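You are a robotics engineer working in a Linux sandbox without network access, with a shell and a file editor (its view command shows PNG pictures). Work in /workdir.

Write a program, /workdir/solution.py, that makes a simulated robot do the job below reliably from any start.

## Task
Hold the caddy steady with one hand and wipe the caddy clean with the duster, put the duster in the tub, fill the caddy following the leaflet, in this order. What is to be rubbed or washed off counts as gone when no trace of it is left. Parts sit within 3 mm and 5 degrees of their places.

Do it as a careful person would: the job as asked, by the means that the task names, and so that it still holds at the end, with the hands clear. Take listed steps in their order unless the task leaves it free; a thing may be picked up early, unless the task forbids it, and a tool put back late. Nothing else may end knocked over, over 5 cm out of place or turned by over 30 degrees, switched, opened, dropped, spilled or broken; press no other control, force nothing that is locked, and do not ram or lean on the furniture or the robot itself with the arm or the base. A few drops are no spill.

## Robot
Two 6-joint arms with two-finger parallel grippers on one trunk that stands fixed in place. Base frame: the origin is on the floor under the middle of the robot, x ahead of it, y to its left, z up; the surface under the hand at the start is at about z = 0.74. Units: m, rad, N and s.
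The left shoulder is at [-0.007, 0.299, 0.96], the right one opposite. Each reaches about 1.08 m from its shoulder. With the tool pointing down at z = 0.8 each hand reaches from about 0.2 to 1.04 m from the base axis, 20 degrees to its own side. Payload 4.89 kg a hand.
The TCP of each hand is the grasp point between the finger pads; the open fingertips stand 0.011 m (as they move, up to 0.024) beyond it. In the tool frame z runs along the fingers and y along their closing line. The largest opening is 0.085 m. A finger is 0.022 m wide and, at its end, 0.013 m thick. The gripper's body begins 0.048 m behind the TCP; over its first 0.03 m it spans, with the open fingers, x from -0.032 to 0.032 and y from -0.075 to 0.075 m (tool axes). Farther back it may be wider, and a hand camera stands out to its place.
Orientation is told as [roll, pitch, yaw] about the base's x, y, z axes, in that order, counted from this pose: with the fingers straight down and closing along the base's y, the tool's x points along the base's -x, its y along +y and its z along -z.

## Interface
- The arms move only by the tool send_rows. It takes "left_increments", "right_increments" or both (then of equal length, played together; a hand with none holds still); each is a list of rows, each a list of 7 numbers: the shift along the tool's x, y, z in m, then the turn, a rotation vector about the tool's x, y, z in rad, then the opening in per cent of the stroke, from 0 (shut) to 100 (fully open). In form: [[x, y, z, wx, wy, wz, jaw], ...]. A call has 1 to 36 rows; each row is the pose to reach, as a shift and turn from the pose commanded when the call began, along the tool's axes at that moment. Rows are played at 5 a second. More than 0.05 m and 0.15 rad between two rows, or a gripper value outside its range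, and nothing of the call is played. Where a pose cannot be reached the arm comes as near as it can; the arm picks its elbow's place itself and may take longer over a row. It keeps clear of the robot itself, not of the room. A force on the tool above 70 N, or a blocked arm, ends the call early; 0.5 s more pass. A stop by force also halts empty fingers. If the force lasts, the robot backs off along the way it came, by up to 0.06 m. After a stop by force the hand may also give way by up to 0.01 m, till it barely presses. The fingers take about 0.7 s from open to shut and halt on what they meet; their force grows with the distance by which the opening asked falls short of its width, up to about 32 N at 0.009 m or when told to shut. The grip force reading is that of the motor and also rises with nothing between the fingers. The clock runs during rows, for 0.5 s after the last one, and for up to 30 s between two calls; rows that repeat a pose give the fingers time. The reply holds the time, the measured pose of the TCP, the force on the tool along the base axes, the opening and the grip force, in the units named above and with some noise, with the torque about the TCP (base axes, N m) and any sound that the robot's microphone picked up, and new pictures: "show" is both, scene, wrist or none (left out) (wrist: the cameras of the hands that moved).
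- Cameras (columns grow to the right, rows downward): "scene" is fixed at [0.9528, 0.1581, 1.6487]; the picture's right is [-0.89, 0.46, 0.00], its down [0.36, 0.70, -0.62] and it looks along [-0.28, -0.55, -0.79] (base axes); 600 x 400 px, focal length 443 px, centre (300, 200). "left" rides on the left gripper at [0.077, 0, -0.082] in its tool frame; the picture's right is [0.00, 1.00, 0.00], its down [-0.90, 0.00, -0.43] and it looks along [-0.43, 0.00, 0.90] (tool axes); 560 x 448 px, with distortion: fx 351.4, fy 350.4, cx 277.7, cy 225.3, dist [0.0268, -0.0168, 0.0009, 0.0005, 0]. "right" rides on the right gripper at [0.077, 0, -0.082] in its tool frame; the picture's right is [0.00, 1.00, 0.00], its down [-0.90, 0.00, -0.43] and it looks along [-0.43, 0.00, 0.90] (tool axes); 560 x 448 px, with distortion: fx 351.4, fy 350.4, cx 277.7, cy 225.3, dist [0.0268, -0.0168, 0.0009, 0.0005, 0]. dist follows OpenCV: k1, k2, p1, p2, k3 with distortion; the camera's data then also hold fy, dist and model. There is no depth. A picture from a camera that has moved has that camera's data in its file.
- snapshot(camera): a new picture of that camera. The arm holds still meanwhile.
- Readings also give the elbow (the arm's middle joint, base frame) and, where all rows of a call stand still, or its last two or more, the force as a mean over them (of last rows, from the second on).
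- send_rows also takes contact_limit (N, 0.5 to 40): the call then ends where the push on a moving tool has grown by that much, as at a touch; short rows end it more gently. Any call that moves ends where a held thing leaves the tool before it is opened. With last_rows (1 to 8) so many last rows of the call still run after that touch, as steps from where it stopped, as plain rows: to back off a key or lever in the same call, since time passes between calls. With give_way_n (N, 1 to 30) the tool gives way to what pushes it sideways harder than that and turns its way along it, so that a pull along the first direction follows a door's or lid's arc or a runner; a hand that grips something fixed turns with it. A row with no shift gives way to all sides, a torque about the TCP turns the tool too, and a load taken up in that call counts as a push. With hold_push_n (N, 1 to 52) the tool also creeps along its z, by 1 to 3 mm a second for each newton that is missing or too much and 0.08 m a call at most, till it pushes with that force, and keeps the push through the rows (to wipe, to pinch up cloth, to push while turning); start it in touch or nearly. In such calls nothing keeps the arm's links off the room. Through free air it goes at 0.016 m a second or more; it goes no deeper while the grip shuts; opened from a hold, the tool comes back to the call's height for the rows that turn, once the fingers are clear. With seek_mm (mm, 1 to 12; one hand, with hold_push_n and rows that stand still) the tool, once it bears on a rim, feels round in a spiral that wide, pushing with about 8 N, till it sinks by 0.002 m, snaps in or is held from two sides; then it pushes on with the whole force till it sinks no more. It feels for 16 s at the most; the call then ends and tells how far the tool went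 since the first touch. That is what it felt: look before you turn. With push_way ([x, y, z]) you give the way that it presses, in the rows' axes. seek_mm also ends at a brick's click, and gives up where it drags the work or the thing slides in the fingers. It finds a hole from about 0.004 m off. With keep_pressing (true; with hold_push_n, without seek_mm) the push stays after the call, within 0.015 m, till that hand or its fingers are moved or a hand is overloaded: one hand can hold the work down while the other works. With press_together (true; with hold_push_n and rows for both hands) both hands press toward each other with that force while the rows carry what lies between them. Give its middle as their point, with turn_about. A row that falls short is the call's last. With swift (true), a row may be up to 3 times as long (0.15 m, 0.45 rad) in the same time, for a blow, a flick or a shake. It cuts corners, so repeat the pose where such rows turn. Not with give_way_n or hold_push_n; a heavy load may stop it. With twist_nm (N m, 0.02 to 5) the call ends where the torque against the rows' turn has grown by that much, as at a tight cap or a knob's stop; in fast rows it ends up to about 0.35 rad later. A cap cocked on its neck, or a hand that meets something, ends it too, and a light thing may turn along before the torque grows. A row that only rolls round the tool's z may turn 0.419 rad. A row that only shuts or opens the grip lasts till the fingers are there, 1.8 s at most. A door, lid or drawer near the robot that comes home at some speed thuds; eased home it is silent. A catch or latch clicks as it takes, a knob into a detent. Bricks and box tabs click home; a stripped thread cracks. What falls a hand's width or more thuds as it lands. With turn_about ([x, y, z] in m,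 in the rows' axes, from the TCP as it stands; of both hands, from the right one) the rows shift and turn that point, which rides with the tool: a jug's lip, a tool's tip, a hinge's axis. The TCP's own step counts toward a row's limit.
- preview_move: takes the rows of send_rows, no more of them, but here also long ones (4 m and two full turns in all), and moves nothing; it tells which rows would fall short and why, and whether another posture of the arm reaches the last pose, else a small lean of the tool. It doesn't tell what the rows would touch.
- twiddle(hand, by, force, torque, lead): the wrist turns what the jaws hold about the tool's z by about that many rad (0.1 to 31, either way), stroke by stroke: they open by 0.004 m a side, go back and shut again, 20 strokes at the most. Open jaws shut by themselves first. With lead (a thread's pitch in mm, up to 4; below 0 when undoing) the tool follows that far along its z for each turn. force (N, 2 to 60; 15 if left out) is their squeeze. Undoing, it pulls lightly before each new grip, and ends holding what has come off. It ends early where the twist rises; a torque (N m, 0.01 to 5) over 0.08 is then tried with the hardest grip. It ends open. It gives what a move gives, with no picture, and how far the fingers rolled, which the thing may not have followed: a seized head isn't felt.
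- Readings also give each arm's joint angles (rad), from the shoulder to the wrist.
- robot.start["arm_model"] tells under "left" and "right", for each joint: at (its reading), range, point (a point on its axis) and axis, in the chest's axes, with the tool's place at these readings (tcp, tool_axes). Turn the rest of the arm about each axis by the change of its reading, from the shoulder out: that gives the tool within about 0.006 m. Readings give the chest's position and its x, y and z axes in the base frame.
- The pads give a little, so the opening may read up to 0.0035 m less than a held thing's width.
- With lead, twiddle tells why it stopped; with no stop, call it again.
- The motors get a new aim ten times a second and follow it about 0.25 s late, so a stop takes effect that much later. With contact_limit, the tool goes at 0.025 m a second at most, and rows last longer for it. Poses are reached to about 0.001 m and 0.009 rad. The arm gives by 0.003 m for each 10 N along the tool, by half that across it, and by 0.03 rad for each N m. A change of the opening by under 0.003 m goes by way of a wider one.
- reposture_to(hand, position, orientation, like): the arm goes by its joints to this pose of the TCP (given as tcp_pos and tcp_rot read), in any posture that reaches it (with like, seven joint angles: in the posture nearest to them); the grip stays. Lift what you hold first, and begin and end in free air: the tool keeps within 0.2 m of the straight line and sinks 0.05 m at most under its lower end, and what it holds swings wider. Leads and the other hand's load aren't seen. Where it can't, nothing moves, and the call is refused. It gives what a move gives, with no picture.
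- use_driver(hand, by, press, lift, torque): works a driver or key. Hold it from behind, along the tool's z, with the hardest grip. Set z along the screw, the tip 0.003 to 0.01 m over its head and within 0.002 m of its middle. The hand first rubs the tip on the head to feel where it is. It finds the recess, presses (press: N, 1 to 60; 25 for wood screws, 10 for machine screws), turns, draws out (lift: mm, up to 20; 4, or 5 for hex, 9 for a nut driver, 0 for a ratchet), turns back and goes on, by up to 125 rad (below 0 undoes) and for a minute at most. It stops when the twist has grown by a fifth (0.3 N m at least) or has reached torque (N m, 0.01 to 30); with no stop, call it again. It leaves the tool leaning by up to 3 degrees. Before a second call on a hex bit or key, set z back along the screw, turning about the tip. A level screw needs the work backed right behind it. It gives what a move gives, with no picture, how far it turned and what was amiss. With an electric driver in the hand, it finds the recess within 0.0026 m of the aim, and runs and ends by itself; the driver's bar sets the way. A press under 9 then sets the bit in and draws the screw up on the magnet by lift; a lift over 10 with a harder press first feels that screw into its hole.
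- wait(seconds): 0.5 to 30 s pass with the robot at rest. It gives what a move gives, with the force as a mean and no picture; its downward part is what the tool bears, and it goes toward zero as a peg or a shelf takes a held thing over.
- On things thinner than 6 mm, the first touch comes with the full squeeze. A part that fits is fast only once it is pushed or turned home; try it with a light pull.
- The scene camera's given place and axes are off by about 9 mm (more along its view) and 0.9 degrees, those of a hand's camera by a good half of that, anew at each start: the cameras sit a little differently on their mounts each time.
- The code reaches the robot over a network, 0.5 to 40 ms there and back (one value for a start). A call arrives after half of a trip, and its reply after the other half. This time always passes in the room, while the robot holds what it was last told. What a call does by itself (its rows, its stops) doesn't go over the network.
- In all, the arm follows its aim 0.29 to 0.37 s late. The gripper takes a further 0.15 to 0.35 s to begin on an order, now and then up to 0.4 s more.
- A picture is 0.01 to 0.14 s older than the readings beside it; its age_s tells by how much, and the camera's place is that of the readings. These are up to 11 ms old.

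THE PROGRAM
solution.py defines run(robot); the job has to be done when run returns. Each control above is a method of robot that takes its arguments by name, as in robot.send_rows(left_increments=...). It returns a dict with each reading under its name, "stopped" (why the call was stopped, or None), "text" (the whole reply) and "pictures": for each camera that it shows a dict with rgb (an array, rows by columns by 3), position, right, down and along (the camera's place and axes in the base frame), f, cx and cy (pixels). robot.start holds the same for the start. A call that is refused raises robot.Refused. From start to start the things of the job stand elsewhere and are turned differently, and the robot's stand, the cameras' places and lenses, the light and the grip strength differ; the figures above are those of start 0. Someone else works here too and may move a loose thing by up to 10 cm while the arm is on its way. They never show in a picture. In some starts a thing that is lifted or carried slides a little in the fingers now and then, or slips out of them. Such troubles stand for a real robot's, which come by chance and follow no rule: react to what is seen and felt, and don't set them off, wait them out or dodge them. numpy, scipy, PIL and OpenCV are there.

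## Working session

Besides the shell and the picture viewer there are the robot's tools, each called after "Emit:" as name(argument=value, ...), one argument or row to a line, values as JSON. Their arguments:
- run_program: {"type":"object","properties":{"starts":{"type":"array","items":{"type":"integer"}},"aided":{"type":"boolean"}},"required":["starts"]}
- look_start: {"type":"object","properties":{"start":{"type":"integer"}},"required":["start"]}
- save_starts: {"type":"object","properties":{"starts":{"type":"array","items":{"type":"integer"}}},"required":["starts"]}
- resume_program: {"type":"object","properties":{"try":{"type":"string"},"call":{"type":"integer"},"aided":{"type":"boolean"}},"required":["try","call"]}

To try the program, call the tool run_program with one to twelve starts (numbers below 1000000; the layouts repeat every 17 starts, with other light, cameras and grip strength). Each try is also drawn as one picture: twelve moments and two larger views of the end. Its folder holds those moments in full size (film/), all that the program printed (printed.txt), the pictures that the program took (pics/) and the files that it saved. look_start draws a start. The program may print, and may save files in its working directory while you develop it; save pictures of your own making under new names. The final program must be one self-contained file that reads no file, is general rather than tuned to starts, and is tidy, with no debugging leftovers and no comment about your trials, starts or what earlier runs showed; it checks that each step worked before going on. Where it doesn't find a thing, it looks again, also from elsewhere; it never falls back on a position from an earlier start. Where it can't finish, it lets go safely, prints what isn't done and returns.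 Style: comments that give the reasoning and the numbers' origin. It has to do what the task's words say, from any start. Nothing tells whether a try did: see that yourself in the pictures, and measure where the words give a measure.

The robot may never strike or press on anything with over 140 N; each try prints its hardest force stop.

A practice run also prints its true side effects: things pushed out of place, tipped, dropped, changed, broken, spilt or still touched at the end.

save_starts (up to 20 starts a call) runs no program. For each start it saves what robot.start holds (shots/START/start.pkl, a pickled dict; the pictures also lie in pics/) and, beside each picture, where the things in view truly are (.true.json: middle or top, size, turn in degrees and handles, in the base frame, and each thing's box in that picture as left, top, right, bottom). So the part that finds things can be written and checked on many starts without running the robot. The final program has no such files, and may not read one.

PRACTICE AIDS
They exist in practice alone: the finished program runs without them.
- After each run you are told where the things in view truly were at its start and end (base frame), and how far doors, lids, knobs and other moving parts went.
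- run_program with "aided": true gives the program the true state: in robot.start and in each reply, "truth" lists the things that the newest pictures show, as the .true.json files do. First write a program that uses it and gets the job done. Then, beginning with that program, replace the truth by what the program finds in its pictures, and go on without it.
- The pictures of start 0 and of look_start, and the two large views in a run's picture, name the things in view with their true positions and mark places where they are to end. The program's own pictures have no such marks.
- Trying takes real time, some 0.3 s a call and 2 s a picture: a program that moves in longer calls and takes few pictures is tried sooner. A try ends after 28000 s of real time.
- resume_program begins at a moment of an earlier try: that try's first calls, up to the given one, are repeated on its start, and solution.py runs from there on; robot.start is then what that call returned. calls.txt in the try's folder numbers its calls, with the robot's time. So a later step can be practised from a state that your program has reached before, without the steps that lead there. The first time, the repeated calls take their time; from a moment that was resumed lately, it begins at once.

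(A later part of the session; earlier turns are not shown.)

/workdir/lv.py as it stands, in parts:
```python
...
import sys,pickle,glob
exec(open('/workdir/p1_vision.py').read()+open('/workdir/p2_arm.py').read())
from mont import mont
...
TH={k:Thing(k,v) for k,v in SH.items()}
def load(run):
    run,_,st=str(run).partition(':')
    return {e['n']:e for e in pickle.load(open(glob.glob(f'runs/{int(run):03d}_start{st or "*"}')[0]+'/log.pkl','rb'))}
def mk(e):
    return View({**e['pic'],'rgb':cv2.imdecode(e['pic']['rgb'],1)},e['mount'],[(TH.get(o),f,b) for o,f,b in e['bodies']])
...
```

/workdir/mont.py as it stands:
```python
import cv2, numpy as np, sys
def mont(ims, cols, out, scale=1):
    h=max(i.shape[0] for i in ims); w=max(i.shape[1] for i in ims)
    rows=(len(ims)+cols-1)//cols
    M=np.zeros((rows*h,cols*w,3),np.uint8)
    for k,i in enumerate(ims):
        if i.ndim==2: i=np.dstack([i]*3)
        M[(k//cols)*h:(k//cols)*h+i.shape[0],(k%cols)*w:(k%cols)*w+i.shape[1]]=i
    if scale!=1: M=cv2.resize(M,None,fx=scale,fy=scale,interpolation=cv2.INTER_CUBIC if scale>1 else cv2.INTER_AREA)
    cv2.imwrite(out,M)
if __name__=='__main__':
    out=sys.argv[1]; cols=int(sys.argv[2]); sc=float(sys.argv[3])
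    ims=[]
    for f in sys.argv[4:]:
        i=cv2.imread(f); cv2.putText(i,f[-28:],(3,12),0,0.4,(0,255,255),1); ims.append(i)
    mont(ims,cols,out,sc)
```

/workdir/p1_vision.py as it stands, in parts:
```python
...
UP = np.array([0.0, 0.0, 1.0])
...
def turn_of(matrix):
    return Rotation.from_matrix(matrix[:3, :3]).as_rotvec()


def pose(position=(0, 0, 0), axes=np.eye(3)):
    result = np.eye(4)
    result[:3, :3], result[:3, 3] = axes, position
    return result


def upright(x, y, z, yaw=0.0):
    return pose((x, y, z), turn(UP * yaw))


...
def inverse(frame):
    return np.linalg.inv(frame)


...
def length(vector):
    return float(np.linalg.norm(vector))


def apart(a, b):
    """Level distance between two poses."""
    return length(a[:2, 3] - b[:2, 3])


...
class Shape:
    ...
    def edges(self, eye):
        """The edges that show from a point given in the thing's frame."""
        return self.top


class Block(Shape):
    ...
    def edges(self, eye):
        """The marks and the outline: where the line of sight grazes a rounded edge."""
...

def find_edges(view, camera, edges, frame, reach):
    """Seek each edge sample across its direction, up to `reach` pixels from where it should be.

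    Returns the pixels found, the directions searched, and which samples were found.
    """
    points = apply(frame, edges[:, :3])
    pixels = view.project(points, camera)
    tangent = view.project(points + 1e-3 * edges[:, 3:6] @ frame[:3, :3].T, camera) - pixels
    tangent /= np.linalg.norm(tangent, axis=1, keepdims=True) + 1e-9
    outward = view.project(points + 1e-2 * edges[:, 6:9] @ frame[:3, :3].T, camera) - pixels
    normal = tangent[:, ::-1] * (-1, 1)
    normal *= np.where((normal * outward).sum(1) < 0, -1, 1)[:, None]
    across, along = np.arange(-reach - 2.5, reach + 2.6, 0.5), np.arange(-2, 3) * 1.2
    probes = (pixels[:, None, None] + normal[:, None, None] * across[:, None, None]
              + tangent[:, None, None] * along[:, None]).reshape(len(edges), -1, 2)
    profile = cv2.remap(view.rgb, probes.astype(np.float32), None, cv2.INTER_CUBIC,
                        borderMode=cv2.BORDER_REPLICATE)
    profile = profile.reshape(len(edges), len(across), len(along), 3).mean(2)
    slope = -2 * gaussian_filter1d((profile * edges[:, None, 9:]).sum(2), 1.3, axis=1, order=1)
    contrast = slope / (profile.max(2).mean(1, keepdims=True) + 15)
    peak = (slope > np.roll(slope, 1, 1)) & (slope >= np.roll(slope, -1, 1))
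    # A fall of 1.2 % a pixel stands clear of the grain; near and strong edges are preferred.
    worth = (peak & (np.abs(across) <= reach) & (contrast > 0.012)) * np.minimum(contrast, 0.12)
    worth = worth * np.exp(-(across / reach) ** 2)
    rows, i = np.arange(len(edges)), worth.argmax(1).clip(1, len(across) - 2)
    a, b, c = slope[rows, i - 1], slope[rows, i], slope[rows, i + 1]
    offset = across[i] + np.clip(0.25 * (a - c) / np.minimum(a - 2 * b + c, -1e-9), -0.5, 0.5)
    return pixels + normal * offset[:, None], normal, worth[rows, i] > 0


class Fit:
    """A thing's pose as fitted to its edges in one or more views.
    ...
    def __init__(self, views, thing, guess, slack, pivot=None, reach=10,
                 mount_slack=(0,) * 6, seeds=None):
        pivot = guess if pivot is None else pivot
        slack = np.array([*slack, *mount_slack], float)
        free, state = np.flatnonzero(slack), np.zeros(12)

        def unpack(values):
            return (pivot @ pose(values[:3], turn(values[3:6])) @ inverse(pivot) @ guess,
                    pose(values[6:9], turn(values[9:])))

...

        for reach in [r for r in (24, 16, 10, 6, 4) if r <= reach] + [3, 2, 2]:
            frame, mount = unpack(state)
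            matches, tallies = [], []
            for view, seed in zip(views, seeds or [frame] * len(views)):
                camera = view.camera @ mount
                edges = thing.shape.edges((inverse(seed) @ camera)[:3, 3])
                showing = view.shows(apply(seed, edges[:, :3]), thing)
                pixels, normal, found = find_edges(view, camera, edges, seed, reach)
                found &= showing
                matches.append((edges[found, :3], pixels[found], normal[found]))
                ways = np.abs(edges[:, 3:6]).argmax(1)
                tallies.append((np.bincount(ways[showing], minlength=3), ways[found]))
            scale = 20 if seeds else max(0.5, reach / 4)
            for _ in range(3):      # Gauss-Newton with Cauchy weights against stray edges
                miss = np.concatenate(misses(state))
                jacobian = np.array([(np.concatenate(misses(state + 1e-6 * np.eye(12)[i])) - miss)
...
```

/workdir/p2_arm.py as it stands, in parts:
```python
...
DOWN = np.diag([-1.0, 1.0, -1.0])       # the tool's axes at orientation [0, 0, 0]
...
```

View /workdir/runs/011_start9/film.png

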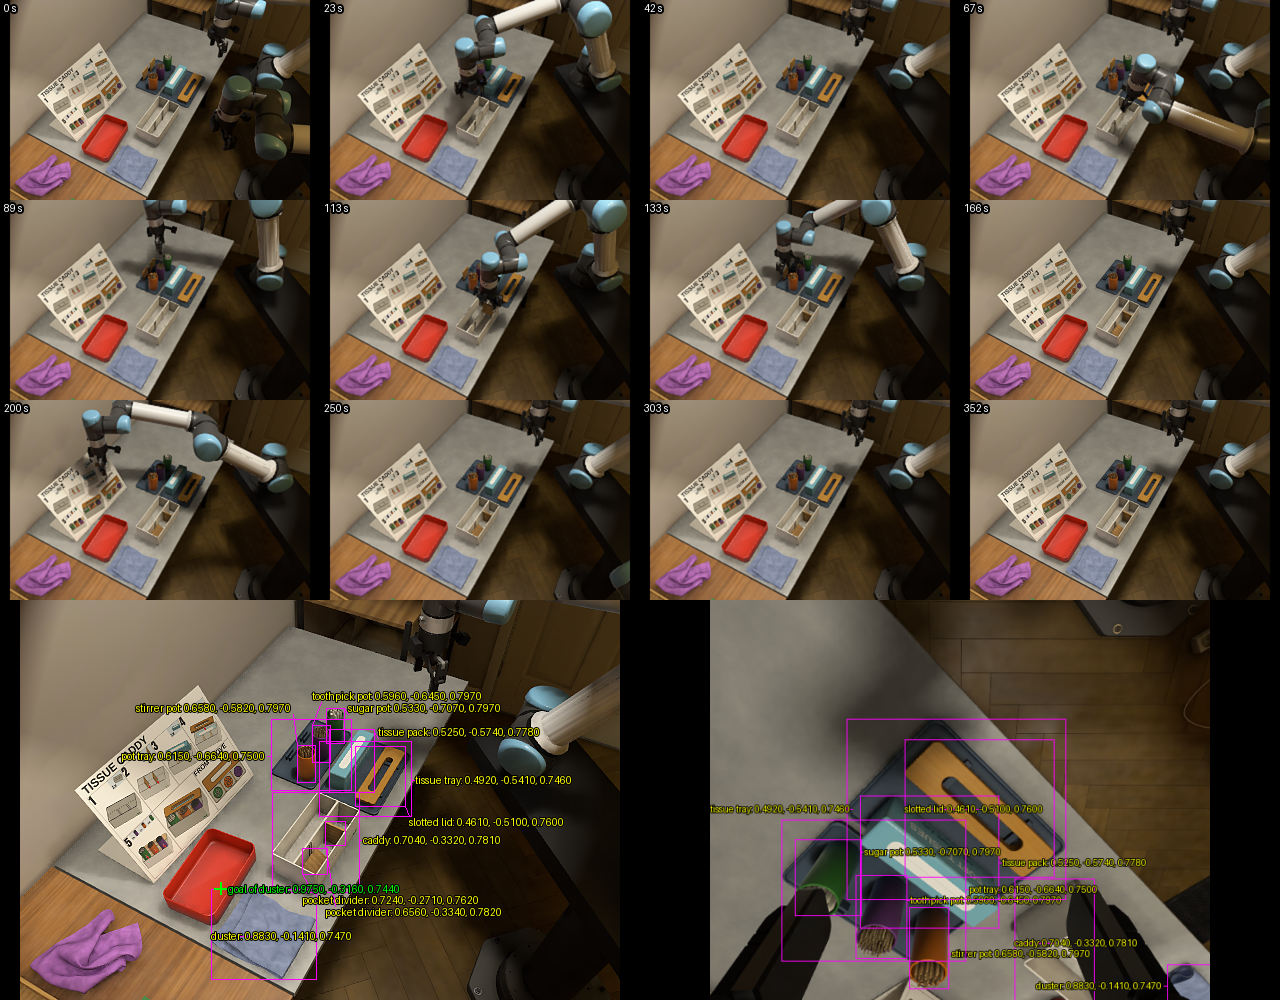

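```bash
cd /workdir; grep -n -E "truth|Setback|reply|insert|take|plan|grip|fit v[0-9]+ (fit|recog)" runs/011_start1/printed.txt | sed -n 20,110p | cut -c1-190
```

```text
55:[ 101.4  169s c47]   fit v19 fit divider (724.1 186.6 834.5 | -0.1 -0.1 92.2) d (0.1 0.3 0.2 | 0.0 -0.0 -0.0) sup 1.00 sh 0.83 col 0.92 w 1.00 sp 0.40
56:[ 101.4  169s c47]   fit v19 recognise caddy (752.5 224.7 740.0 | 0.0 0.0 2.3) d (-0.4 -0.1 0.0 | 0.0 0.0 0.0) sup 0.73 sh 0.63 col 1.00 w 0.73 sp 0.09
59:[ 109.9  181s c51]   grip 0.0635 0.0637 0.0
60:[ 122.2  196s c56]   fit v20 recognise caddy (752.0 225.3 740.0 | 0.0 0.0 1.4) d (-0.5 0.7 0.0 | 0.0 0.0 -0.9) sup 0.77 sh 0.89 col 1.00 w 0.77 sp 0.07
65:[ 125.1  200s c58]   fit v21 recognise divider (962.4 8.5 745.0 | 0.0 0.0 0.5) d (0.1 -1.2 0.0 | 0.0 0.0 0.2) sup 0.99 sh 0.97 col 0.99 w 0.99 sp 0.22
66:[ 125.1  200s c58] take divider
67:[ 125.1  201s c58]   plan left grip (-7.4 0.0 78.3 | 0.0 -22.0 0.0) flip (0.0 0.0 0.0 | 0.0 0.0 0.0)
68:[ 128.7  205s c60]   fit v22 recognise divider (962.8 8.4 745.0 | 0.0 0.0 0.6) d (0.4 -0.1 0.0 | 0.0 0.0 0.1) sup 0.97 sh 1.00 col 0.98 w 0.97 sp 0.17
70:[ 134.2  212s c63]   grip 0 0.0565 21.1
71:[ 135.5  214s c64] insert left 
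72:[ 141.4  224s c67]   truth pocket divider off [-0. -0. -0.] yaw 1.0 tilt 0
73:[ 141.4  224s c67]   fit v23 fit divider (720.3 261.9 871.6 | 0.2 -1.3 91.5) d (-24.1 -0.0 10.0 | 0.0 16.0 0.1) sup 0.58 sh 0.72 col 0.60 w 0.58 sp 0.91
74:[ 141.4  224s c67]   fit v23 fit divider (720.3 261.5 871.3 | 0.2 -0.4 91.5) d (-15.7 -0.1 7.1 | -0.0 8.3 0.1) sup 0.58 sh 0.74 col 0.61 w 0.58 sp 0.79
75:[ 141.4  224s c67]   fit v23 fit divider (720.4 258.0 867.4 | 0.2 5.7 91.5) d (-9.9 -0.0 1.8 | -0.0 5.8 0.1) sup 0.57 sh 0.77 col 0.54 w 0.53 sp 0.66
76:[ 141.4  225s c67]   fit v23 fit divider (720.4 258.2 867.1 | 0.2 5.7 91.5) d (-12.0 -0.1 7.1 | -0.0 5.8 0.1) sup 0.60 sh 0.77 col 0.54 w 0.56 sp 0.74
77:[ 141.4  225s c67]   fit v23 fit divider (720.3 260.4 864.8 | 0.2 1.7 91.3) d (-20.6 -0.0 12.5 | 0.0 10.4 -0.0) sup 0.61 sh 0.80 col 0.50 w 0.55 sp 0.59
78:[ 141.4  226s c67]   fit v23 fit divider (720.3 259.8 865.3 | 0.2 2.6 91.4) d (8.2 -0.0 3.1 | 0.0 -5.9 -0.0) sup 0.57 sh 0.80 col 0.53 w 0.53 sp 0.53
79:[ 141.4  226s c67]   fit v23 fit divider (720.2 263.0 861.5 | 0.2 -3.0 91.4) d (-19.6 -0.0 6.6 | 0.0 14.3 0.0) sup 0.58 sh 0.83 col 0.85 w 0.58 sp 0.48
80:[ 141.4  226s c67]   fit v23 fit divider (720.2 263.0 861.4 | 0.2 -2.9 91.4) d (-10.3 -0.0 4.5 | -0.0 5.8 0.1) sup 0.58 sh 0.83 col 0.85 w 0.58 sp 0.47
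81:[ 141.4  226s c67]   fit v23 fit divider (720.2 262.9 861.3 | 0.2 -2.7 91.4) d (-0.8 -0.0 3.9 | -0.0 -2.5 0.1) sup 0.58 sh 0.83 col 0.86 w 0.58 sp 0.48
82:[ 141.4  227s c67]   fit v23 fit divider (720.3 262.9 861.5 | 0.2 -2.9 91.4) d (8.0 -0.0 1.1 | -0.0 -2.8 0.1) sup 0.58 sh 0.83 col 0.85 w 0.58 sp 0.51
83:[ 141.4  228s c67]   fit v23 recognise caddy (752.2 225.4 740.0 | 0.0 0.0 1.2) d (0.2 0.0 0.0 | 0.0 0.0 -0.2) sup 0.72 sh 0.40 col 1.00 w 0.72 sp 0.24
85:[ 148.3  238s c70]   truth pocket divider off [-1. -0. -1.] yaw 1.0 tilt 2
86:[ 148.3  238s c70]   fit v24 fit divider (720.5 262.3 843.0 | -0.1 -3.0 91.5) d (-23.1 0.0 9.4 | -0.0 14.4 0.1) sup 0.62 sh 0.71 col 0.61 w 0.62 sp 0.90
87:[ 148.3  238s c70]   fit v24 fit divider (720.5 261.9 842.7 | -0.1 -2.1 91.6) d (-14.8 0.0 6.8 | -0.0 6.7 0.1) sup 0.62 sh 0.71 col 0.64 w 0.62 sp 0.85
88:[ 148.3  238s c70]   fit v24 fit divider (720.5 261.5 842.5 | -0.1 -1.2 91.6) d (-6.2 0.0 5.4 | -0.1 -1.1 0.1) sup 0.62 sh 0.71 col 0.63 w 0.62 sp 0.85
89:[ 148.3  241s c70]   fit v24 fit divider (720.5 263.0 823.4 | -0.1 -2.7 91.5) d (5.7 0.0 -2.6 | -0.0 -2.6 0.1) sup 0.56 sh 0.90 col 0.87 w 0.56 sp 0.48
90:[ 148.3  241s c70]   fit v24 fit divider (720.5 263.5 823.6 | -0.1 -3.6 91.5) d (-15.1 0.0 4.0 | -0.0 13.8 0.0) sup 0.56 sh 0.88 col 0.86 w 0.56 sp 0.55
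91:[ 148.3  242s c70]   fit v24 fit divider (720.5 263.2 823.3 | -0.1 -3.0 91.5) d (-6.1 0.0 2.7 | -0.0 5.8 0.1) sup 0.56 sh 0.90 col 0.87 w 0.56 sp 0.48
92:[ 148.3  242s c70]   fit v24 fit divider (720.5 263.0 823.2 | -0.1 -2.7 91.5) d (3.2 0.0 2.8 | -0.0 -2.5 0.0) sup 0.56 sh 0.90 col 0.87 w 0.56 sp 0.49
93:[ 148.3  242s c70]   fit v24 recognise caddy (752.1 225.4 740.0 | 0.0 0.0 1.2) d (-0.1 0.1 0.0 | 0.0 0.0 -0.0) sup 0.75 sh 0.39 col 0.97 w 0.75 sp 0.26
94:[ 153.8  250s c72]   truth pocket divider off [ -0.   0. -10.] yaw 1.0 tilt 1
95:[ 153.8  250s c72]   fit v25 fit divider (720.7 261.8 864.1 | -0.2 1.0 91.0) d (-0.2 -0.3 1.9 | -0.0 1.0 0.1) sup 0.76 sh 0.70 col 0.47 w 0.66 sp 0.75
96:[ 153.8  250s c72]   fit v25 recognise caddy (752.3 225.5 740.0 | 0.0 0.0 1.2) d (0.2 0.0 0.0 | 0.0 0.0 0.0) sup 0.71 sh 0.41 col 0.95 w 0.71 sp 0.24
98:[ 157.2  257s c75]   truth pocket divider off [ -0.  -0. -12.] yaw 1.0 tilt 0
99:[ 157.2  257s c75]   fit v26 fit divider (720.9 263.3 838.4 | -0.1 -2.8 91.1) d (-21.4 0.5 5.3 | 0.1 14.5 0.1) sup 0.69 sh 0.64 col 0.49 w 0.61 sp 1.03
100:[ 157.2  257s c75]   fit v26 fit divider (720.9 262.6 837.8 | -0.1 -0.9 91.1) d (-14.4 0.5 2.5 | 0.0 7.8 0.1) sup 0.69 sh 0.65 col 0.41 w 0.56 sp 0.84
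101:[ 157.2  257s c75]   fit v26 fit divider (720.9 262.1 837.5 | -0.0 0.4 91.0) d (-6.9 0.5 0.9 | 0.0 0.5 -0.1) sup 0.69 sh 0.65 col 0.40 w 0.55 sp 0.83
102:[ 157.2  257s c75]   fit v26 fit divider (720.9 261.6 837.2 | -0.0 1.6 90.9) d (0.9 0.5 0.4 | 0.1 -6.8 -0.1) sup 0.69 sh 0.67 col 0.40 w 0.56 sp 0.82
103:[ 157.2  257s c75]   fit v26 fit divider (720.9 262.0 837.4 | -0.1 0.7 91.0) d (-9.2 0.5 6.3 | -0.0 0.8 0.0) sup 0.65 sh 0.65 col 0.44 w 0.55 sp 1.01
104:[ 157.2  258s c75]   fit v26 fit divider (720.9 263.7 823.1 | -0.1 -2.6 91.0) d (-26.5 0.5 2.5 | 0.1 14.7 0.0) sup 0.95 sh 0.80 col 0.81 w 0.95 sp 0.52
105:[ 157.2  258s c75]   fit v26 fit divider (720.9 262.4 822.2 | -0.1 -0.2 91.0) d (-19.8 0.5 -1.3 | 0.0 8.5 -0.0) sup 1.00 sh 0.80 col 0.79 w 1.00 sp 0.38
106:[ 157.2  258s c75]   fit v26 fit divider (720.9 261.8 835.0 | -0.1 1.2 91.1) d (-11.7 0.5 9.5 | -0.0 1.3 0.1) sup 0.58 sh 0.68 col 0.50 w 0.52 sp 1.02
107:[ 157.2  258s c75]   fit v26 fit divider (720.9 261.6 835.0 | -0.1 1.4 91.1) d (7.2 0.4 1.8 | -0.1 -7.0 0.1) sup 0.58 sh 0.68 col 0.52 w 0.53 sp 0.73
108:[ 157.2  259s c75]   fit v26 fit divider (720.9 262.4 822.3 | -0.1 -0.4 91.0) d (-20.5 0.5 -3.3 | 0.1 16.9 -0.0) sup 1.00 sh 0.80 col 0.82 w 1.00 sp 0.38
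109:[ 157.2  259s c75]   fit v26 fit divider (720.9 262.3 822.2 | -0.1 -0.1 91.0) d (6.8 0.4 -5.7 | -0.0 -8.6 -0.0) sup 1.00 sh 0.81 col 0.79 w 1.00 sp 0.35
110:[ 157.2  259s c75]   fit v26 fit divider (720.9 262.4 822.3 | -0.1 -0.3 91.0) d (-21.0 0.5 2.7 | 0.1 17.0 -0.0) sup 1.00 sh 0.80 col 0.82 w 1.00 sp 0.39
111:[ 157.2  259s c75]   fit v26 fit divider (720.9 262.4 822.2 | -0.1 -0.2 91.0) d (-13.0 0.5 0.4 | 0.0 8.5 -0.0) sup 1.00 sh 0.81 col 0.79 w 1.00 sp 0.36
112:[ 157.2  259s c75]   fit v26 fit divider (720.9 262.4 822.2 | -0.1 -0.2 91.0) d (-4.6 0.5 -0.7 | 0.0 -0.0 -0.0) sup 1.00 sh 0.81 col 0.79 w 1.00 sp 0.36
113:[ 157.2  259s c75]   fit v26 fit divider (720.9 262.3 822.1 | -0.1 -0.1 91.0) d (3.8 0.4 -0.5 | -0.0 -8.5 -0.0) sup 1.00 sh 0.81 col 0.79 w 1.00 sp 0.36
114:[ 157.2  259s c75]   fit v26 fit divider (720.9 262.3 822.1 | -0.1 0.0 91.0) d (12.0 0.4 0.9 | -0.0 -17.0 -0.0) sup 1.00 sh 0.81 col 0.79 w 1.00 sp 0.36
115:[ 157.2  259s c75]   fit v26 fit divider (720.9 263.8 823.5 | -0.1 -3.4 91.0) d (-11.3 0.5 -7.9 | 0.1 13.9 -0.1) sup 0.95 sh 0.78 col 0.79 w 0.95 sp 0.56
116:[ 157.2  259s c75]   fit v26 fit divider (720.9 262.4 822.3 | -0.1 -0.4 91.0) d (-3.4 0.5 -9.6 | 0.0 8.4 -0.0) sup 1.00 sh 0.80 col 0.79 w 1.00 sp 0.41
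117:[ 157.2  259s c75]   fit v26 fit divider (720.9 262.3 822.3 | -0.1 -0.3 91.0) d (6.3 0.4 -9.1 | 0.0 -0.1 -0.0) sup 1.00 sh 0.80 col 0.79 w 1.00 sp 0.41
118:[ 157.2  260s c75]   fit v26 fit divider (720.9 262.3 822.2 | -0.1 -0.2 91.0) d (15.9 0.4 -7.2 | -0.0 -8.6 -0.0) sup 1.00 sh 0.81 col 0.79 w 1.00 sp 0.39
119:[ 157.2  260s c75]   fit v26 fit divider (720.9 263.9 823.5 | -0.1 -3.3 91.0) d (-11.8 0.5 -2.0 | 0.1 14.0 -0.0) sup 0.95 sh 0.78 col 0.82 w 0.95 sp 0.56
120:[ 157.2  260s c75]   fit v26 fit divider (720.9 262.4 822.3 | -0.1 -0.3 91.0) d (-4.8 0.5 -3.8 | 0.0 8.4 -0.0) sup 1.00 sh 0.80 col 0.79 w 1.00 sp 0.41
121:[ 157.2  260s c75]   fit v26 fit divider (720.9 262.3 822.2 | -0.1 -0.2 91.0) d (4.1 0.4 -3.6 | 0.0 -0.1 -0.0) sup 1.00 sh 0.81 col 0.79 w 1.00 sp 0.39
122:[ 157.2  260s c75]   fit v26 fit divider (720.9 262.3 822.2 | -0.1 -0.1 91.0) d (12.8 0.4 -2.1 | -0.0 -8.6 -0.0) sup 1.00 sh 0.81 col 0.79 w 1.00 sp 0.39
123:[ 157.2  260s c75]   fit v26 fit divider (720.9 262.3 822.2 | -0.1 -0.0 91.0) d (21.2 0.4 0.7 | -0.0 -17.1 -0.0) sup 1.00 sh 0.81 col 0.79 w 1.00 sp 0.38
124:[ 157.2  260s c75]   fit v26 fit divider (720.9 262.4 822.3 | -0.1 -0.4 91.0) d (-14.0 0.5 3.3 | 0.1 16.9 -0.0) sup 1.00 sh 0.80 col 0.82 w 1.00 sp 0.44
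125:[ 157.2  260s c75]   fit v26 fit divider (720.9 262.4 822.3 | -0.1 -0.3 91.0) d (-6.2 0.5 2.0 | 0.0 8.4 -0.0) sup 1.00 sh 0.80 col 0.79 w 1.00 sp 0.42
126:[ 157.2  260s c75]   fit v26 fit divider (720.9 262.4 822.2 | -0.1 -0.2 91.0) d (1.8 0.4 1.9 | 0.0 -0.1 -0.0) sup 1.00 sh 0.81 col 0.79 w 1.00 sp 0.39
127:[ 157.2  260s c75]   fit v26 fit divider (720.9 262.3 822.2 | -0.1 -0.1 91.0) d (9.8 0.4 3.1 | -0.0 -8.6 -0.0) sup 1.00 sh 0.81 col 0.79 w 1.00 sp 0.38
128:[ 157.2  260s c75]   fit v26 fit divider (721.1 255.8 820.8 | -0.0 9.2 91.0) d (11.6 0.3 2.2 | -0.0 -7.9 -0.0) sup 0.59 sh 0.83 col 0.69 w 0.59 sp 0.65
129:[ 157.2  260s c75]   fit v26 recognise caddy (752.1 225.5 740.0 | 0.0 0.0 1.2) d (-0.2 0.0 0.0 | 0.0 0.0 -0.0) sup 0.54 sh 0.31 col 1.00 w 0.54 sp 0.69
132:[ 163.7  270s c77]   truth pocket divider off [ 0. -0. -1.] yaw 1.0 tilt 0
133:[ 163.7  270s c77]   fit v27 recognise caddy (752.7 225.3 740.0 | 0.0 0.0 1.2) d (0.4 -0.1 0.0 | 0.0 0.0 0.0) sup 0.96 sh 0.46 col 1.00 w 0.96 sp 0.14
134:[ 166.3  275s c79]   truth pocket divider off [ 0. -0. -1.] yaw 1.0 tilt 0
135:[ 166.3  275s c79]   fit v28 fit divider (719.9 259.1 870.7 | -0.2 0.3 91.2) d (-15.7 -0.3 6.7 | 0.0 8.9 0.1) sup 0.69 sh 0.72 col 0.51 w 0.63 sp 0.68
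136:[ 166.3  275s c79]   fit v28 fit divider (719.9 255.5 866.4 | -0.1 6.9 91.1) d (-0.2 -0.3 0.5 | 0.0 -1.8 -0.0) sup 0.56 sh 0.77 col 0.56 w 0.54 sp 0.65
137:[ 166.3  275s c79]   fit v28 fit divider (719.9 260.2 869.1 | -0.2 -1.8 91.1) d (-24.6 -0.2 13.6 | 0.0 15.4 -0.1) sup 0.58 sh 0.74 col 0.54 w 0.54 sp 0.65
138:[ 166.3  275s c79]   fit v28 fit divider (719.9 255.6 866.5 | -0.1 6.6 91.1) d (-12.3 -0.2 6.6 | 0.0 6.6 -0.0) sup 0.57 sh 0.77 col 0.55 w 0.55 sp 0.72
139:[ 166.3  276s c79]   fit v28 fit divider (719.8 260.1 868.9 | -0.1 -1.7 91.0) d (-8.2 -0.2 6.4 | 0.1 6.8 -0.2) sup 0.58 sh 0.74 col 0.59 w 0.57 sp 0.60
140:[ 166.3  276s c79]   fit v28 fit divider (719.9 255.5 866.5 | -0.1 6.6 91.1) d (5.8 -0.3 4.1 | 0.0 -2.0 -0.0) sup 0.56 sh 0.77 col 0.56 w 0.54 sp 0.63
141:[ 166.3  276s c79]   fit v28 fit divider (719.9 260.9 860.2 | -0.2 -2.9 91.1) d (-19.5 -0.2 5.6 | 0.0 14.3 0.0) sup 0.58 sh 0.83 col 0.85 w 0.58 sp 0.49
142:[ 166.3  277s c79]   fit v28 fit divider (719.9 260.8 860.4 | -0.2 -3.1 91.1) d (-12.1 -0.3 0.3 | 0.0 14.1 0.0) sup 0.58 sh 0.83 col 0.88 w 0.58 sp 0.52
143:[ 166.3  278s c79]   fit v28 recognise caddy (752.3 225.5 740.0 | 0.0 0.0 1.2) d (-0.4 0.2 0.0 | 0.0 0.0 -0.0) sup 0.69 sh 0.42 col 0.96 w 0.69 sp 0.24
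144:[ 171.3  285s c81]   truth pocket divider off [ 0. -1. -8.] yaw 1.0 tilt 0
145:[ 171.3  285s c81]   fit v29 fit divider (719.8 262.0 863.9 | -0.2 -0.9 91.3) d (-23.3 -0.0 3.4 | 0.1 15.9 0.1) sup 0.72 sh 0.70 col 0.60 w 0.72 sp 0.64
146:[ 171.3  285s c81]   fit v29 fit divider (719.8 261.8 863.8 | -0.2 -0.5 91.3) d (-14.9 -0.1 0.7 | 0.0 7.8 0.1) sup 0.72 sh 0.71 col 0.58 w 0.71 sp 0.52
147:[ 171.3  285s c81]   fit v29 fit divider (719.8 261.6 863.7 | -0.2 -0.0 91.2) d (-6.2 -0.1 -0.7 | 0.0 -0.4 -0.0) sup 0.72 sh 0.71 col 0.56 w 0.69 sp 0.54
148:[ 171.3  285s c81]   fit v29 fit divider (719.8 261.1 863.4 | -0.2 1.1 91.2) d (2.4 -0.1 -1.0 | -0.0 -7.9 -0.0) sup 0.69 sh 0.71 col 0.51 w 0.63 sp 0.65
149:[ 171.3  286s c81]   fit v29 fit divider (719.8 261.9 863.8 | -0.2 -0.8 91.4) d (-23.9 -0.0 9.3 | 0.1 16.0 0.2) sup 0.76 sh 0.71 col 0.58 w 0.74 sp 0.61
150:[ 171.3  286s c81]   fit v29 fit divider (719.8 261.8 863.7 | -0.2 -0.5 91.3) d (-16.3 -0.1 6.5 | 0.0 7.8 0.2) sup 0.76 sh 0.71 col 0.58 w 0.74 sp 0.61
151:[ 171.3  286s c81]   fit v29 fit divider (719.8 261.5 863.4 | -0.3 0.3 91.4) d (-8.6 -0.1 4.6 | -0.1 -0.0 0.2) sup 0.76 sh 0.71 col 0.56 w 0.73 sp 0.73
152:[ 171.3  286s c81]   fit v29 fit divider (719.8 262.0 861.3 | -0.2 -0.8 91.2) d (-25.1 0.0 12.9 | 0.1 16.1 0.0) sup 0.58 sh 0.72 col 0.58 w 0.56 sp 0.95
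153:[ 171.3  286s c81]   fit v29 fit divider (719.8 262.0 863.9 | -0.2 -1.1 91.4) d (-16.3 -0.1 4.0 | 0.1 15.8 0.2) sup 0.76 sh 0.71 col 0.61 w 0.76 sp 0.54
154:[ 171.3  286s c81]   fit v29 fit divider (719.8 261.9 863.8 | -0.2 -0.7 91.4) d (-8.0 -0.1 2.4 | 0.0 7.5 0.2) sup 0.76 sh 0.71 col 0.59 w 0.75 sp 0.51
155:[ 171.3  287s c81]   fit v29 fit divider (719.8 261.2 863.3 | -0.2 0.8 91.3) d (8.5 -0.2 2.5 | -0.1 -8.1 0.1) sup 0.69 sh 0.71 col 0.56 w 0.66 sp 0.69
156:[ 171.3  287s c81]   fit v29 fit divider (719.8 262.5 861.8 | -0.2 -2.0 91.2) d (-17.0 -0.0 7.8 | 0.1 14.8 -0.0) sup 0.58 sh 0.72 col 0.54 w 0.54 sp 0.82
```

```bash
cd /workdir; python3 lv.py 11:1 '[18,19,23,24,26,28]' 3 1 x; cat runs/011_start9/calls.txt | sed -n 55,80p | cut -c1-200
```

```text
55 122.2 s send_rows
56 122.2 s snapshot
57 125.9 s send_rows
58 125.9 s snapshot
59 129.4 s send_rows
60 129.4 s snapshot
61 130.4 s send_rows
62 132.8 s send_rows
63 134.8 s send_rows
64 136.1 s send_rows
65 140.3 s send_rows
66 145.0 s send_rows
67 145.0 s snapshot
68 147.6 s send_rows
69 147.6 s snapshot
70 152.0 s send_rows
71 152.0 s snapshot
72 157.8 s send_rows
73 159.3 s send_rows
74 159.3 s snapshot
75 165.2 s send_rows
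76 166.1 s send_rows
77 166.1 s snapshot
78 171.4 s send_rows
79 171.5 s snapshot
80 175.8 s send_rows
```

View /workdir/my/a.png

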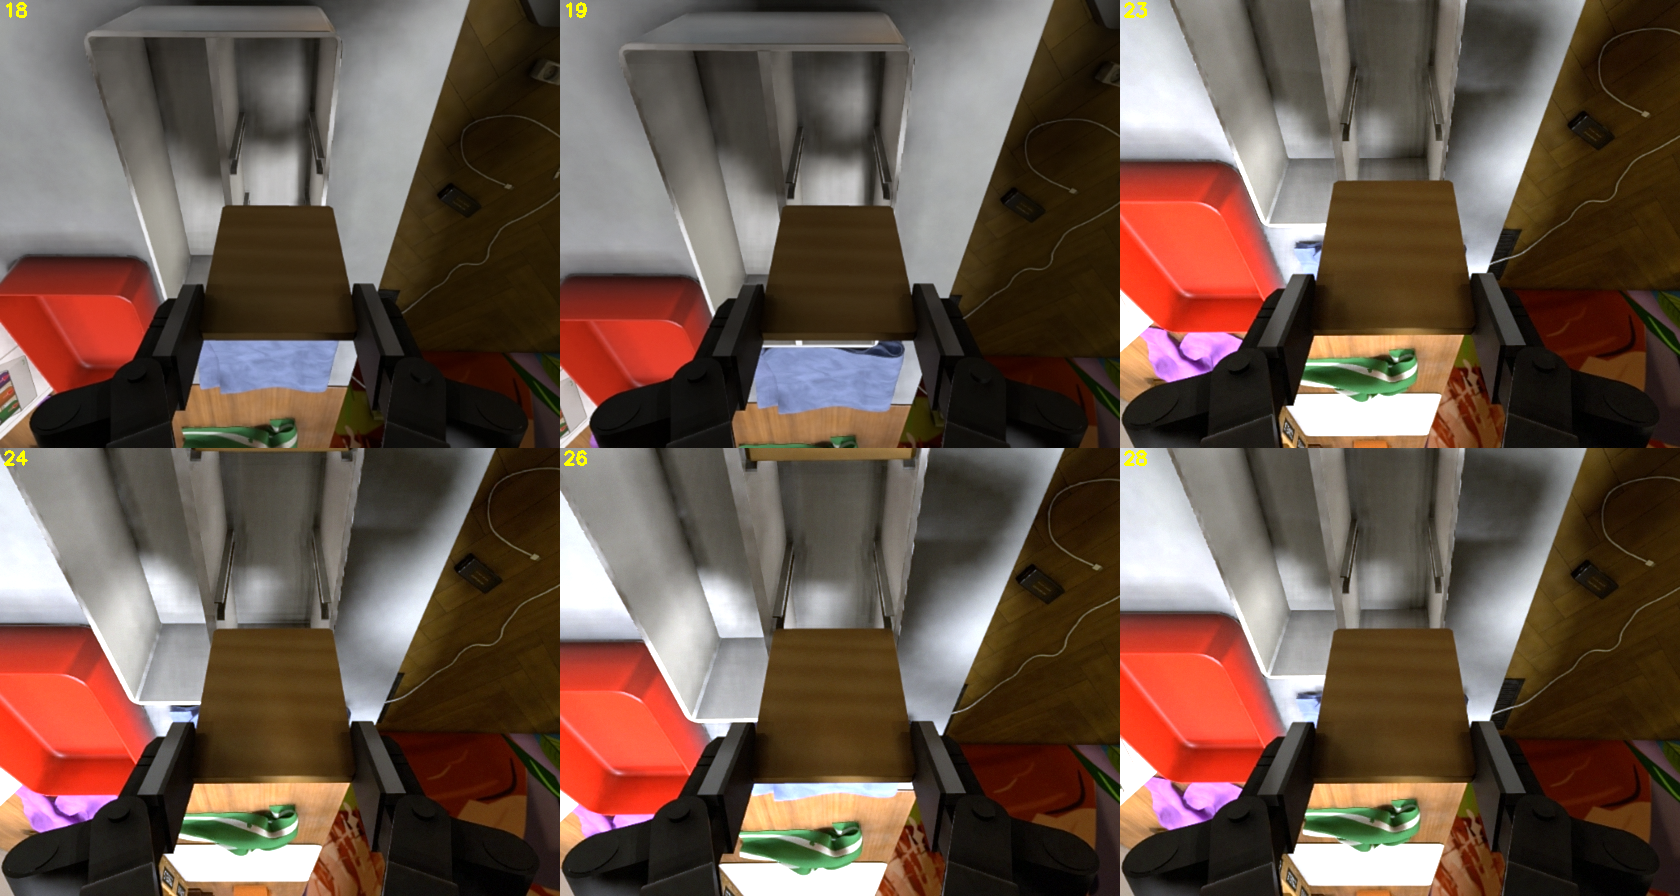

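```bash
cd /workdir; python3 - <<'E'
import re
s=open('p1_vision.py').read()
s=s.replace('''def find_edges(view, camera, edges, frame, reach):
    """Seek each edge sample across its direction, up to `reach` pixels from where it should be.

''','''def find_edges(view, camera, edges, frame, reach, any_ground):
    """Seek each edge sample across its direction, up to `reach` pixels from where it should be.

    With `any_ground`, every change of colour counts, though less than one in the edge's ink.
''')
s=s.replace('''    slope = -2 * gaussian_filter1d((profile * edges[:, None, 9:]).sum(2), 1.3, axis=1, order=1)
''','''    change = -2 * gaussian_filter1d(profile, 1.3, axis=1, order=1)
    slope = (change * edges[:, None, 9:]).sum(2)
    if any_ground:
        slope = np.maximum(slope, 0.3 * np.linalg.norm(change, axis=2))
''')
s=s.replace("mount_slack=(0,) * 6, seeds=None):","mount_slack=(0,) * 6, seeds=None, any_ground=False):")
s=s.replace("find_edges(view, camera, edges, seed, reach)","find_edges(view, camera, edges, seed, reach, any_ground)")
open('p1_vision.py','w').write(s)
E
cat > t12.py <<'E'
from lv import *
from scipy.spatial.transform import Rotation as R
def toolof(r,n): return pose(r[n+'_tcp_pos'],R.from_euler('xyz',r[n+'_tcp_rot']).as_matrix()@DOWN)
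def f(P): return '(%5.1f %5.1f %5.1f|%5.1f)'%(*(1000*P[:3,3]),np.degrees(length(turn_of(P))))
for st in (1,2,3,6,7,9):
    L=load(f'11:{st}'); hold=None; last=-9
    for n,e in L.items():
        fs=[x for x in e['fits'] if x[1]=='fit']
        if not fs: continue
        name=fs[0][0]; cam=np.array(e['pic']['position'])
        arm=min(('left','right'),key=lambda a:length(cam-e['read'][a+'_tcp_pos'])); T=toolof(e['read'],arm)
        if n-last>2: hold=inverse(T)@fs[0][2]
        last=n
        v=mk(e); v.bodies=[(o,T@hold if o is TH[name] and apart(fr,T@hold)<0.02 else fr,b) for o,fr,b in v.bodies]
        out=f'{st} v{n} {name[:7]:7}'
        for ag in (0,1):
            F=Fit([v],TH[name],T@hold,(0.005,0.001,0.005,0,0.08,0.01),T@pose(UP*0.012),10,any_ground=ag)
            out+=' %s %.2f'%(f(inverse(T@hold)@F.pose),F.support)
        C=[fr for o,fr,b in v.bodies if o is TH['caddy']][0]
        for ag in (0,1):
            F=Fit([v],TH['caddy'],C,(0.01,0.01,0,0,0,0.1),reach=6,any_ground=ag)
            bad=max(Fit([v],TH['caddy'],C@upright(*d,0,0),(0.002,0.002,0,0,0,0.02),reach=4,any_ground=ag).support for d in ((0.015,0),(-0.015,0),(0,0.02),(0,-0.02)))
            d=inverse(C)@F.pose
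            out+=' |(%4.1f %4.1f) %.2f/%.2f'%(*(1000*d[:2,3]),F.support,bad)
        print(out,'sp%.1f'%(1000*F.spread))
E
python3 t12.py
```

```text
1 v16 divider (  0.2  -0.9   0.2|  0.6) 1.00 (  0.1  -0.9   0.3|  0.5) 1.00 |( 0.1  0.4) 0.58/0.59 |( 0.1  0.3) 0.77/0.87 sp0.1
1 v18 divider (  0.1  -1.3   0.2|  0.5) 0.99 ( -0.0  -1.2   0.3|  0.4) 0.99 |( 0.0 -1.0) 0.80/0.59 |( 0.1 -1.0) 0.96/0.85 sp0.1
1 v19 divider (  0.3  -0.9   0.4|  0.5) 1.00 (  0.1  -0.9   0.5|  0.5) 0.99 |(-0.4 -0.1) 0.73/0.49 |(-0.3 -0.1) 0.92/0.78 sp0.1
1 v23 divider ( -1.2  -0.0   1.9|  1.9) 0.62 ( -0.1  -0.1   0.5|  0.2) 0.99 |( 0.2  0.0) 0.72/0.51 |( 0.3  0.0) 0.94/0.72 sp0.2
1 v24 divider ( -0.2  -0.0   0.3|  0.1) 0.44 ( -0.3  -0.0   0.3|  0.1) 1.00 |(-0.1  0.1) 0.76/0.57 |(-0.0  0.1) 0.96/0.89 sp0.3
1 v25 divider (  1.5  -0.3  -1.3|  2.5) 0.58 ( -0.1  -0.3   0.7|  0.2) 1.00 |( 0.2  0.0) 0.73/0.53 |( 0.3  0.0) 0.93/0.61 sp0.2
1 v26 divider ( -0.2   0.1   0.7|  0.1) 1.00 ( -0.2   0.1   0.7|  0.1) 1.00 |(-0.2  0.0) 0.54/0.52 |(-0.2  0.0) 0.87/0.84 sp0.7
1 v28 divider ( -1.1  -0.1   1.4|  1.7) 0.49 ( -0.2  -0.2   0.2|  0.2) 1.00 |(-0.4  0.2) 0.70/0.52 |(-0.3  0.2) 0.93/0.58 sp0.2
1 v29 divider (  0.1  -0.3   0.6|  0.2) 0.44 ( -0.0  -0.3   0.7|  0.2) 1.00 |(-0.0 -0.1) 0.73/0.53 |( 0.0 -0.1) 0.94/0.67 sp0.2
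1 v30 divider (  0.1  -0.3   0.3|  0.2) 1.00 (  0.1  -0.3   0.3|  0.2) 1.00 |(-0.0  0.3) 0.57/0.55 |( 0.0  0.3) 0.89/0.86 sp0.8
2 v16 divider (  1.0   0.5   0.5|  0.2) 1.00 (  1.0   0.5   0.5|  0.2) 1.00 |( 0.2  0.2) 0.79/0.74 |( 0.2  0.3) 0.94/0.90 sp0.1
2 v17 divider (  1.0   0.4   0.7|  0.2) 1.00 (  1.0   0.3   0.7|  0.2) 1.00 |( 0.0  0.2) 0.78/0.65 |( 0.0  0.2) 0.91/0.81 sp0.1
2 v21 divider (  2.1   0.3  -1.7|  2.0) 0.97 (  0.8   0.2  -0.1|  0.2) 1.00 |(-0.1 -0.7) 0.74/0.43 |(-0.1 -0.7) 0.96/0.43 sp0.3
2 v22 divider (  1.0   0.1  -0.1|  0.2) 0.86 (  0.8   0.1  -0.0|  0.2) 0.99 |(-0.1  0.2) 0.81/0.64 |(-0.1  0.2) 0.96/0.88 sp0.3
2 v26 tissue  ( -0.3  -0.4  -0.6|  0.6) 0.75 ( -0.4  -0.9  -0.7|  0.2) 0.81 |(-0.3  0.0) 0.44/0.60 |( 0.4  0.0) 0.99/0.99 sp10.0
2 v28 tissue  ( -0.3  -0.3  -0.5|  0.5) 0.75 ( -0.3  -0.8  -0.6|  0.1) 0.81 |( 0.3  0.0) 0.58/0.58 |( 0.3 -0.0) 0.99/0.99 sp10.0
2 v30 tissue  ( -0.4  -0.4  -0.7|  0.4) 0.74 ( -0.4  -0.8  -0.8|  0.2) 0.82 |(-0.1  0.0) 0.60/0.58 |( 0.0 -0.0) 1.00/1.00 sp10.0
2 v32 tissue  ( -0.5  -0.3  -0.7|  0.4) 0.74 ( -0.5  -0.8  -0.8|  0.2) 0.81 |(-0.1  0.0) 0.58/0.58 |(-0.1 -0.0) 0.99/0.99 sp10.0
3 v16 divider (  2.0   0.6  -0.8|  0.1) 1.00 (  1.7   0.7  -0.5|  0.2) 1.00 |(-0.1  0.1) 0.62/0.57 |(-0.1 -0.0) 0.90/0.80 sp0.1
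3 v17 divider (  2.2   0.7  -0.7|  0.2) 1.00 (  1.3   0.8   0.2|  0.9) 0.89 |( 0.1  0.2) 0.69/0.49 |( 0.1  0.2) 0.89/0.77 sp0.1
3 v21 divider ( -1.4   0.7   1.8|  1.8) 0.72 ( -0.5   0.7   0.6|  0.3) 1.00 |(-0.4 -0.5) 0.73/0.51 |(-0.3 -0.5) 0.91/0.65 sp0.2
3 v22 divider ( -1.1   0.6   1.6|  1.5) 0.49 ( -0.4   0.6   0.6|  0.3) 1.00 |( 0.3  0.7) 0.73/0.52 |( 0.4  0.7) 0.96/0.89 sp0.2
3 v23 divider ( -1.1   0.5   2.0|  1.7) 0.65 ( -0.1   0.5   0.8|  0.2) 1.00 |(-0.3 -0.4) 0.74/0.50 |(-0.2 -0.4) 0.93/0.64 sp0.2
3 v24 divider ( -0.2   0.6   0.6|  0.1) 0.44 ( -0.2   0.5   0.6|  0.2) 1.00 |( 0.2 -0.1) 0.71/0.40 |( 0.3 -0.1) 0.94/0.51 sp0.2
3 v25 divider ( -0.2   0.5   0.8|  0.2) 1.00 ( -0.2   0.5   0.8|  0.2) 1.00 |(-0.1  0.0) 0.55/0.53 |(-0.1  0.0) 0.90/0.86 sp10.0
3 v27 divider ( -1.3   0.8   1.7|  1.7) 0.49 ( -0.5   0.7   0.7|  0.3) 1.00 |(-0.7  0.0) 0.73/0.47 |(-0.6  0.0) 0.96/0.70 sp0.2
6 v18 divider (  0.4  -0.7  -0.0|  0.2) 0.58 (  0.2  -0.7   0.1|  0.2) 0.96 |( 0.4  0.0) 0.66/0.67 |( 0.5 -0.0) 0.92/0.89 sp10.0
6 v19 divider (  0.3  -0.3   0.2|  0.1) 0.93 (  0.1  -0.3   0.3|  0.2) 1.00 |( 0.0  0.0) 0.54/0.53 |( 0.1 -0.0) 0.87/0.86 sp10.0
6 v21 divider (  0.2  -0.3   0.3|  0.1) 0.61 (  0.1  -0.2   0.4|  0.2) 0.99 |(-0.3 -0.0) 0.63/0.63 |(-0.2 -0.0) 0.90/0.89 sp10.0
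6 v22 divider (  0.3  -0.7   0.2|  0.2) 0.93 (  0.2  -0.6   0.3|  0.2) 0.99 |(-0.1 -0.3) 0.70/0.53 |(-0.1 -0.2) 0.94/0.89 sp0.1
6 v26 divider (  1.7  -0.1  -1.2|  1.6) 0.82 (  0.6  -0.0   0.3|  0.2) 1.00 |( 0.2 -0.0) 0.68/0.43 |( 0.4 -0.1) 0.96/0.52 sp0.2
6 v27 divider (  1.5   0.0  -1.1|  1.7) 0.69 (  0.3   0.0   0.5|  0.2) 0.98 |(-0.2  0.3) 0.71/0.49 |(-0.1  0.2) 0.95/0.84 sp0.2
6 v31 tissue  ( -0.4  -1.2  -0.2|  0.6) 0.77 ( -0.4  -0.6   0.1|  0.2) 0.81 |(-0.8  0.0) 0.82/0.82 |(-0.8 -0.0) 0.93/0.91 sp10.0
6 v32 tissue  ( -0.2  -0.8  -0.7|  0.7) 0.75 ( -0.2  -0.1  -0.5|  0.2) 0.82 |(-0.8 -0.5) 0.68/0.66 |(-0.8 -0.6) 0.97/0.98 sp0.6
6 v36 lid     ( -0.7   1.1   0.5|  0.1) 0.95 ( -0.6   1.1   0.6|  0.2) 0.97 |(-0.8 -0.3) 0.81/0.65 |(-0.8 -0.3) 0.99/0.96 sp0.3
6 v37 lid     ( -0.1   1.0   0.4|  0.1) 0.99 ( -0.0   1.0   0.5|  0.2) 1.00 |(-0.3 -0.5) 0.88/0.13 |(-0.3 -0.5) 0.96/0.28 sp0.4
6 v41 purple  (  1.0   0.8   0.0|  0.4) 0.85 (  0.7   0.7   0.3|  0.3) 0.89 |(-0.1  0.0) 0.93/0.48 |(-0.1  0.0) 0.98/0.50 sp0.1
6 v42 purple  (  0.9   0.2  -0.3|  0.4) 0.81 (  0.8   0.2  -0.0|  0.3) 0.89 |(-0.2 -0.4) 0.91/0.40 |(-0.2 -0.4) 0.97/0.42 sp0.1
6 v46 orange  (  0.7   0.1  -0.0|  0.3) 0.75 (  0.1   0.2   1.0|  0.3) 0.94 |(-0.1 -0.3) 0.83/0.40 |(-0.0 -0.3) 0.98/0.54 sp0.1
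6 v47 orange  ( -0.1   0.4  -1.3|  0.4) 0.75 (  0.1   0.5   0.7|  0.3) 0.94 |( 0.1  0.3) 0.82/0.44 |( 0.2  0.3) 0.97/0.48 sp0.1
6 v51 green p (  1.2   0.5  -0.6|  0.6) 0.49 (  0.4   0.3   0.8|  0.5) 0.87 |(-0.3 -0.5) 0.85/0.50 |(-0.3 -0.4) 0.90/0.67 sp0.1
6 v52 green p (  0.5   0.4   0.7|  0.4) 0.52 (  0.1   0.3   1.6|  0.8) 0.86 |( 0.0  0.4) 0.71/0.50 |( 0.0 -0.5) 0.83/0.79 sp0.1
7 v18 divider (  1.0   0.2   0.4|  0.5) 0.88 (  0.9   0.3   0.5|  0.4) 0.97 |( 0.1  0.6) 0.51/0.59 |( 0.3  0.4) 0.91/0.84 sp0.1
7 v20 divider (  0.8   0.3   0.8|  0.4) 0.92 (  0.7   0.3   0.8|  0.3) 0.97 |(-0.3 -0.8) 0.61/0.59 |(-0.2 -1.0) 0.89/0.80 sp0.1
7 v21 divider (  0.9   0.5   0.4|  0.4) 0.94 (  0.8   0.5   0.5|  0.4) 0.96 |(-0.3  0.1) 0.65/0.45 |(-0.2 -0.1) 0.91/0.82 sp0.1
7 v25 divider (  1.6  -1.1   0.2|  0.3) 0.90 (  1.3  -1.1   0.3|  0.2) 0.95 |(-0.1  0.0) 0.73/0.72 |(-0.1 -0.0) 0.92/0.93 sp10.0
7 v26 divider (  1.7  -1.0   0.3|  0.3) 0.95 (  1.3  -1.0   0.4|  0.3) 0.95 |( 0.1  0.6) 0.56/0.60 |( 0.1  0.7) 0.86/0.90 sp0.1
7 v28 divider (  1.6  -1.0   0.2|  0.4) 0.92 (  1.3  -1.0   0.2|  0.3) 0.98 |( 0.2  1.2) 0.83/0.72 |( 0.2  1.0) 0.93/0.94 sp0.1
7 v29 divider (  1.5  -1.3  -0.1|  0.4) 0.94 (  1.2  -1.4   0.0|  0.4) 0.94 |(-0.0 -0.6) 0.59/0.61 |(-0.0 -0.3) 0.85/0.89 sp0.1
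7 v31 divider (  1.5  -1.0   0.3|  0.3) 0.92 (  1.2  -1.1   0.3|  0.3) 0.96 |( 0.2  0.8) 0.20/0.76 |( 0.2 -0.6) 0.22/0.97 sp0.4
7 v33 divider (  1.7  -0.8   0.4|  0.4) 0.92 (  1.5  -0.8   0.4|  0.4) 0.99 |( 0.3  0.6) 0.85/0.72 |( 0.3  0.6) 0.97/0.94 sp0.2
7 v34 divider (  1.7  -1.3  -0.1|  0.3) 0.94 (  1.4  -1.3   0.1|  0.4) 0.94 |(-0.1  0.1) 0.59/0.59 |(-0.1  0.1) 0.87/0.89 sp0.1
9 v18 divider ( -0.4  -0.5  -0.5|  0.2) 1.00 ( -0.7  -0.4  -0.2|  0.2) 1.00 |(-0.1 -0.1) 0.78/0.32 |(-0.1 -0.1) 0.83/0.38 sp0.1
9 v19 divider ( -0.8  -0.4  -0.4|  0.2) 1.00 ( -1.0  -0.3  -0.1|  0.2) 1.00 |(-0.1 -0.0) 0.89/0.33 |(-0.1 -0.0) 0.93/0.41 sp0.1
```

```bash
cd /workdir; cat > t13.py <<'E'
from lv import *
rng=np.random.default_rng(0); res=[]
for st in (1,2,3,6,7,9):
    L=load(f'11:{st}')
    for n,e in L.items():
        if not [x for x in e['fits'] if x[1]=='fit']: continue
        v=mk(e); C=[fr for o,fr,b in v.bodies if o is TH['caddy']][0]
        for k in range(6):
            a=rng.uniform(0,7); r=rng.uniform(0.02,0.1); G=C@upright(r*np.cos(a),r*np.sin(a),0,rng.uniform(-0.1,0.1)*(k%2))
            F=Fit([v],TH['caddy'],G,(0.002,0.002,0,0,0,0.02),reach=6,any_ground=True)
            res.append((F.support,1000*abs(r*np.cos(a)),1000*apart(F.pose,G),np.degrees(length(turn_of(inverse(G)@F.pose)))))
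res=np.array(res); print(len(res)); print(res[np.argsort(-res[:,0])[:25]].round(2).tolist())
E
python3 t13.py; python3 lv.py 11:7 '[31,33]' 2 1
```

```text
324
[[0.8, 0.55, 0.63, 1.86], [0.51, 58.6, 0.29, 1.03], [0.49, 1.69, 2.96, 3.67], [0.49, 0.73, 1.4, 0.06], [0.48, 0.07, 1.81, 0.08], [0.46, 0.17, 3.74, 0.06], [0.44, 39.92, 0.43, 0.23], [0.41, 65.88, 0.56, 0.01], [0.39, 5.55, 2.47, 0.14], [0.37, 30.76, 1.76, 1.37], [0.37, 50.23, 0.69, 0.1], [0.36, 49.08, 3.69, 0.99], [0.35, 20.86, 2.0, 0.4], [0.35, 73.59, 1.07, 0.3], [0.35, 57.61, 0.81, 0.15], [0.35, 55.82, 1.24, 1.39], [0.34, 82.77, 2.38, 0.63], [0.34, 4.42, 1.27, 0.2], [0.34, 85.24, 1.04, 0.52], [0.34, 43.9, 0.27, 0.08], [0.34, 33.8, 2.56, 0.76], [0.33, 2.52, 1.92, 1.2], [0.33, 58.77, 0.75, 0.97], [0.32, 61.12, 2.32, 0.02], [0.32, 5.69, 1.06, 0.35]]
```

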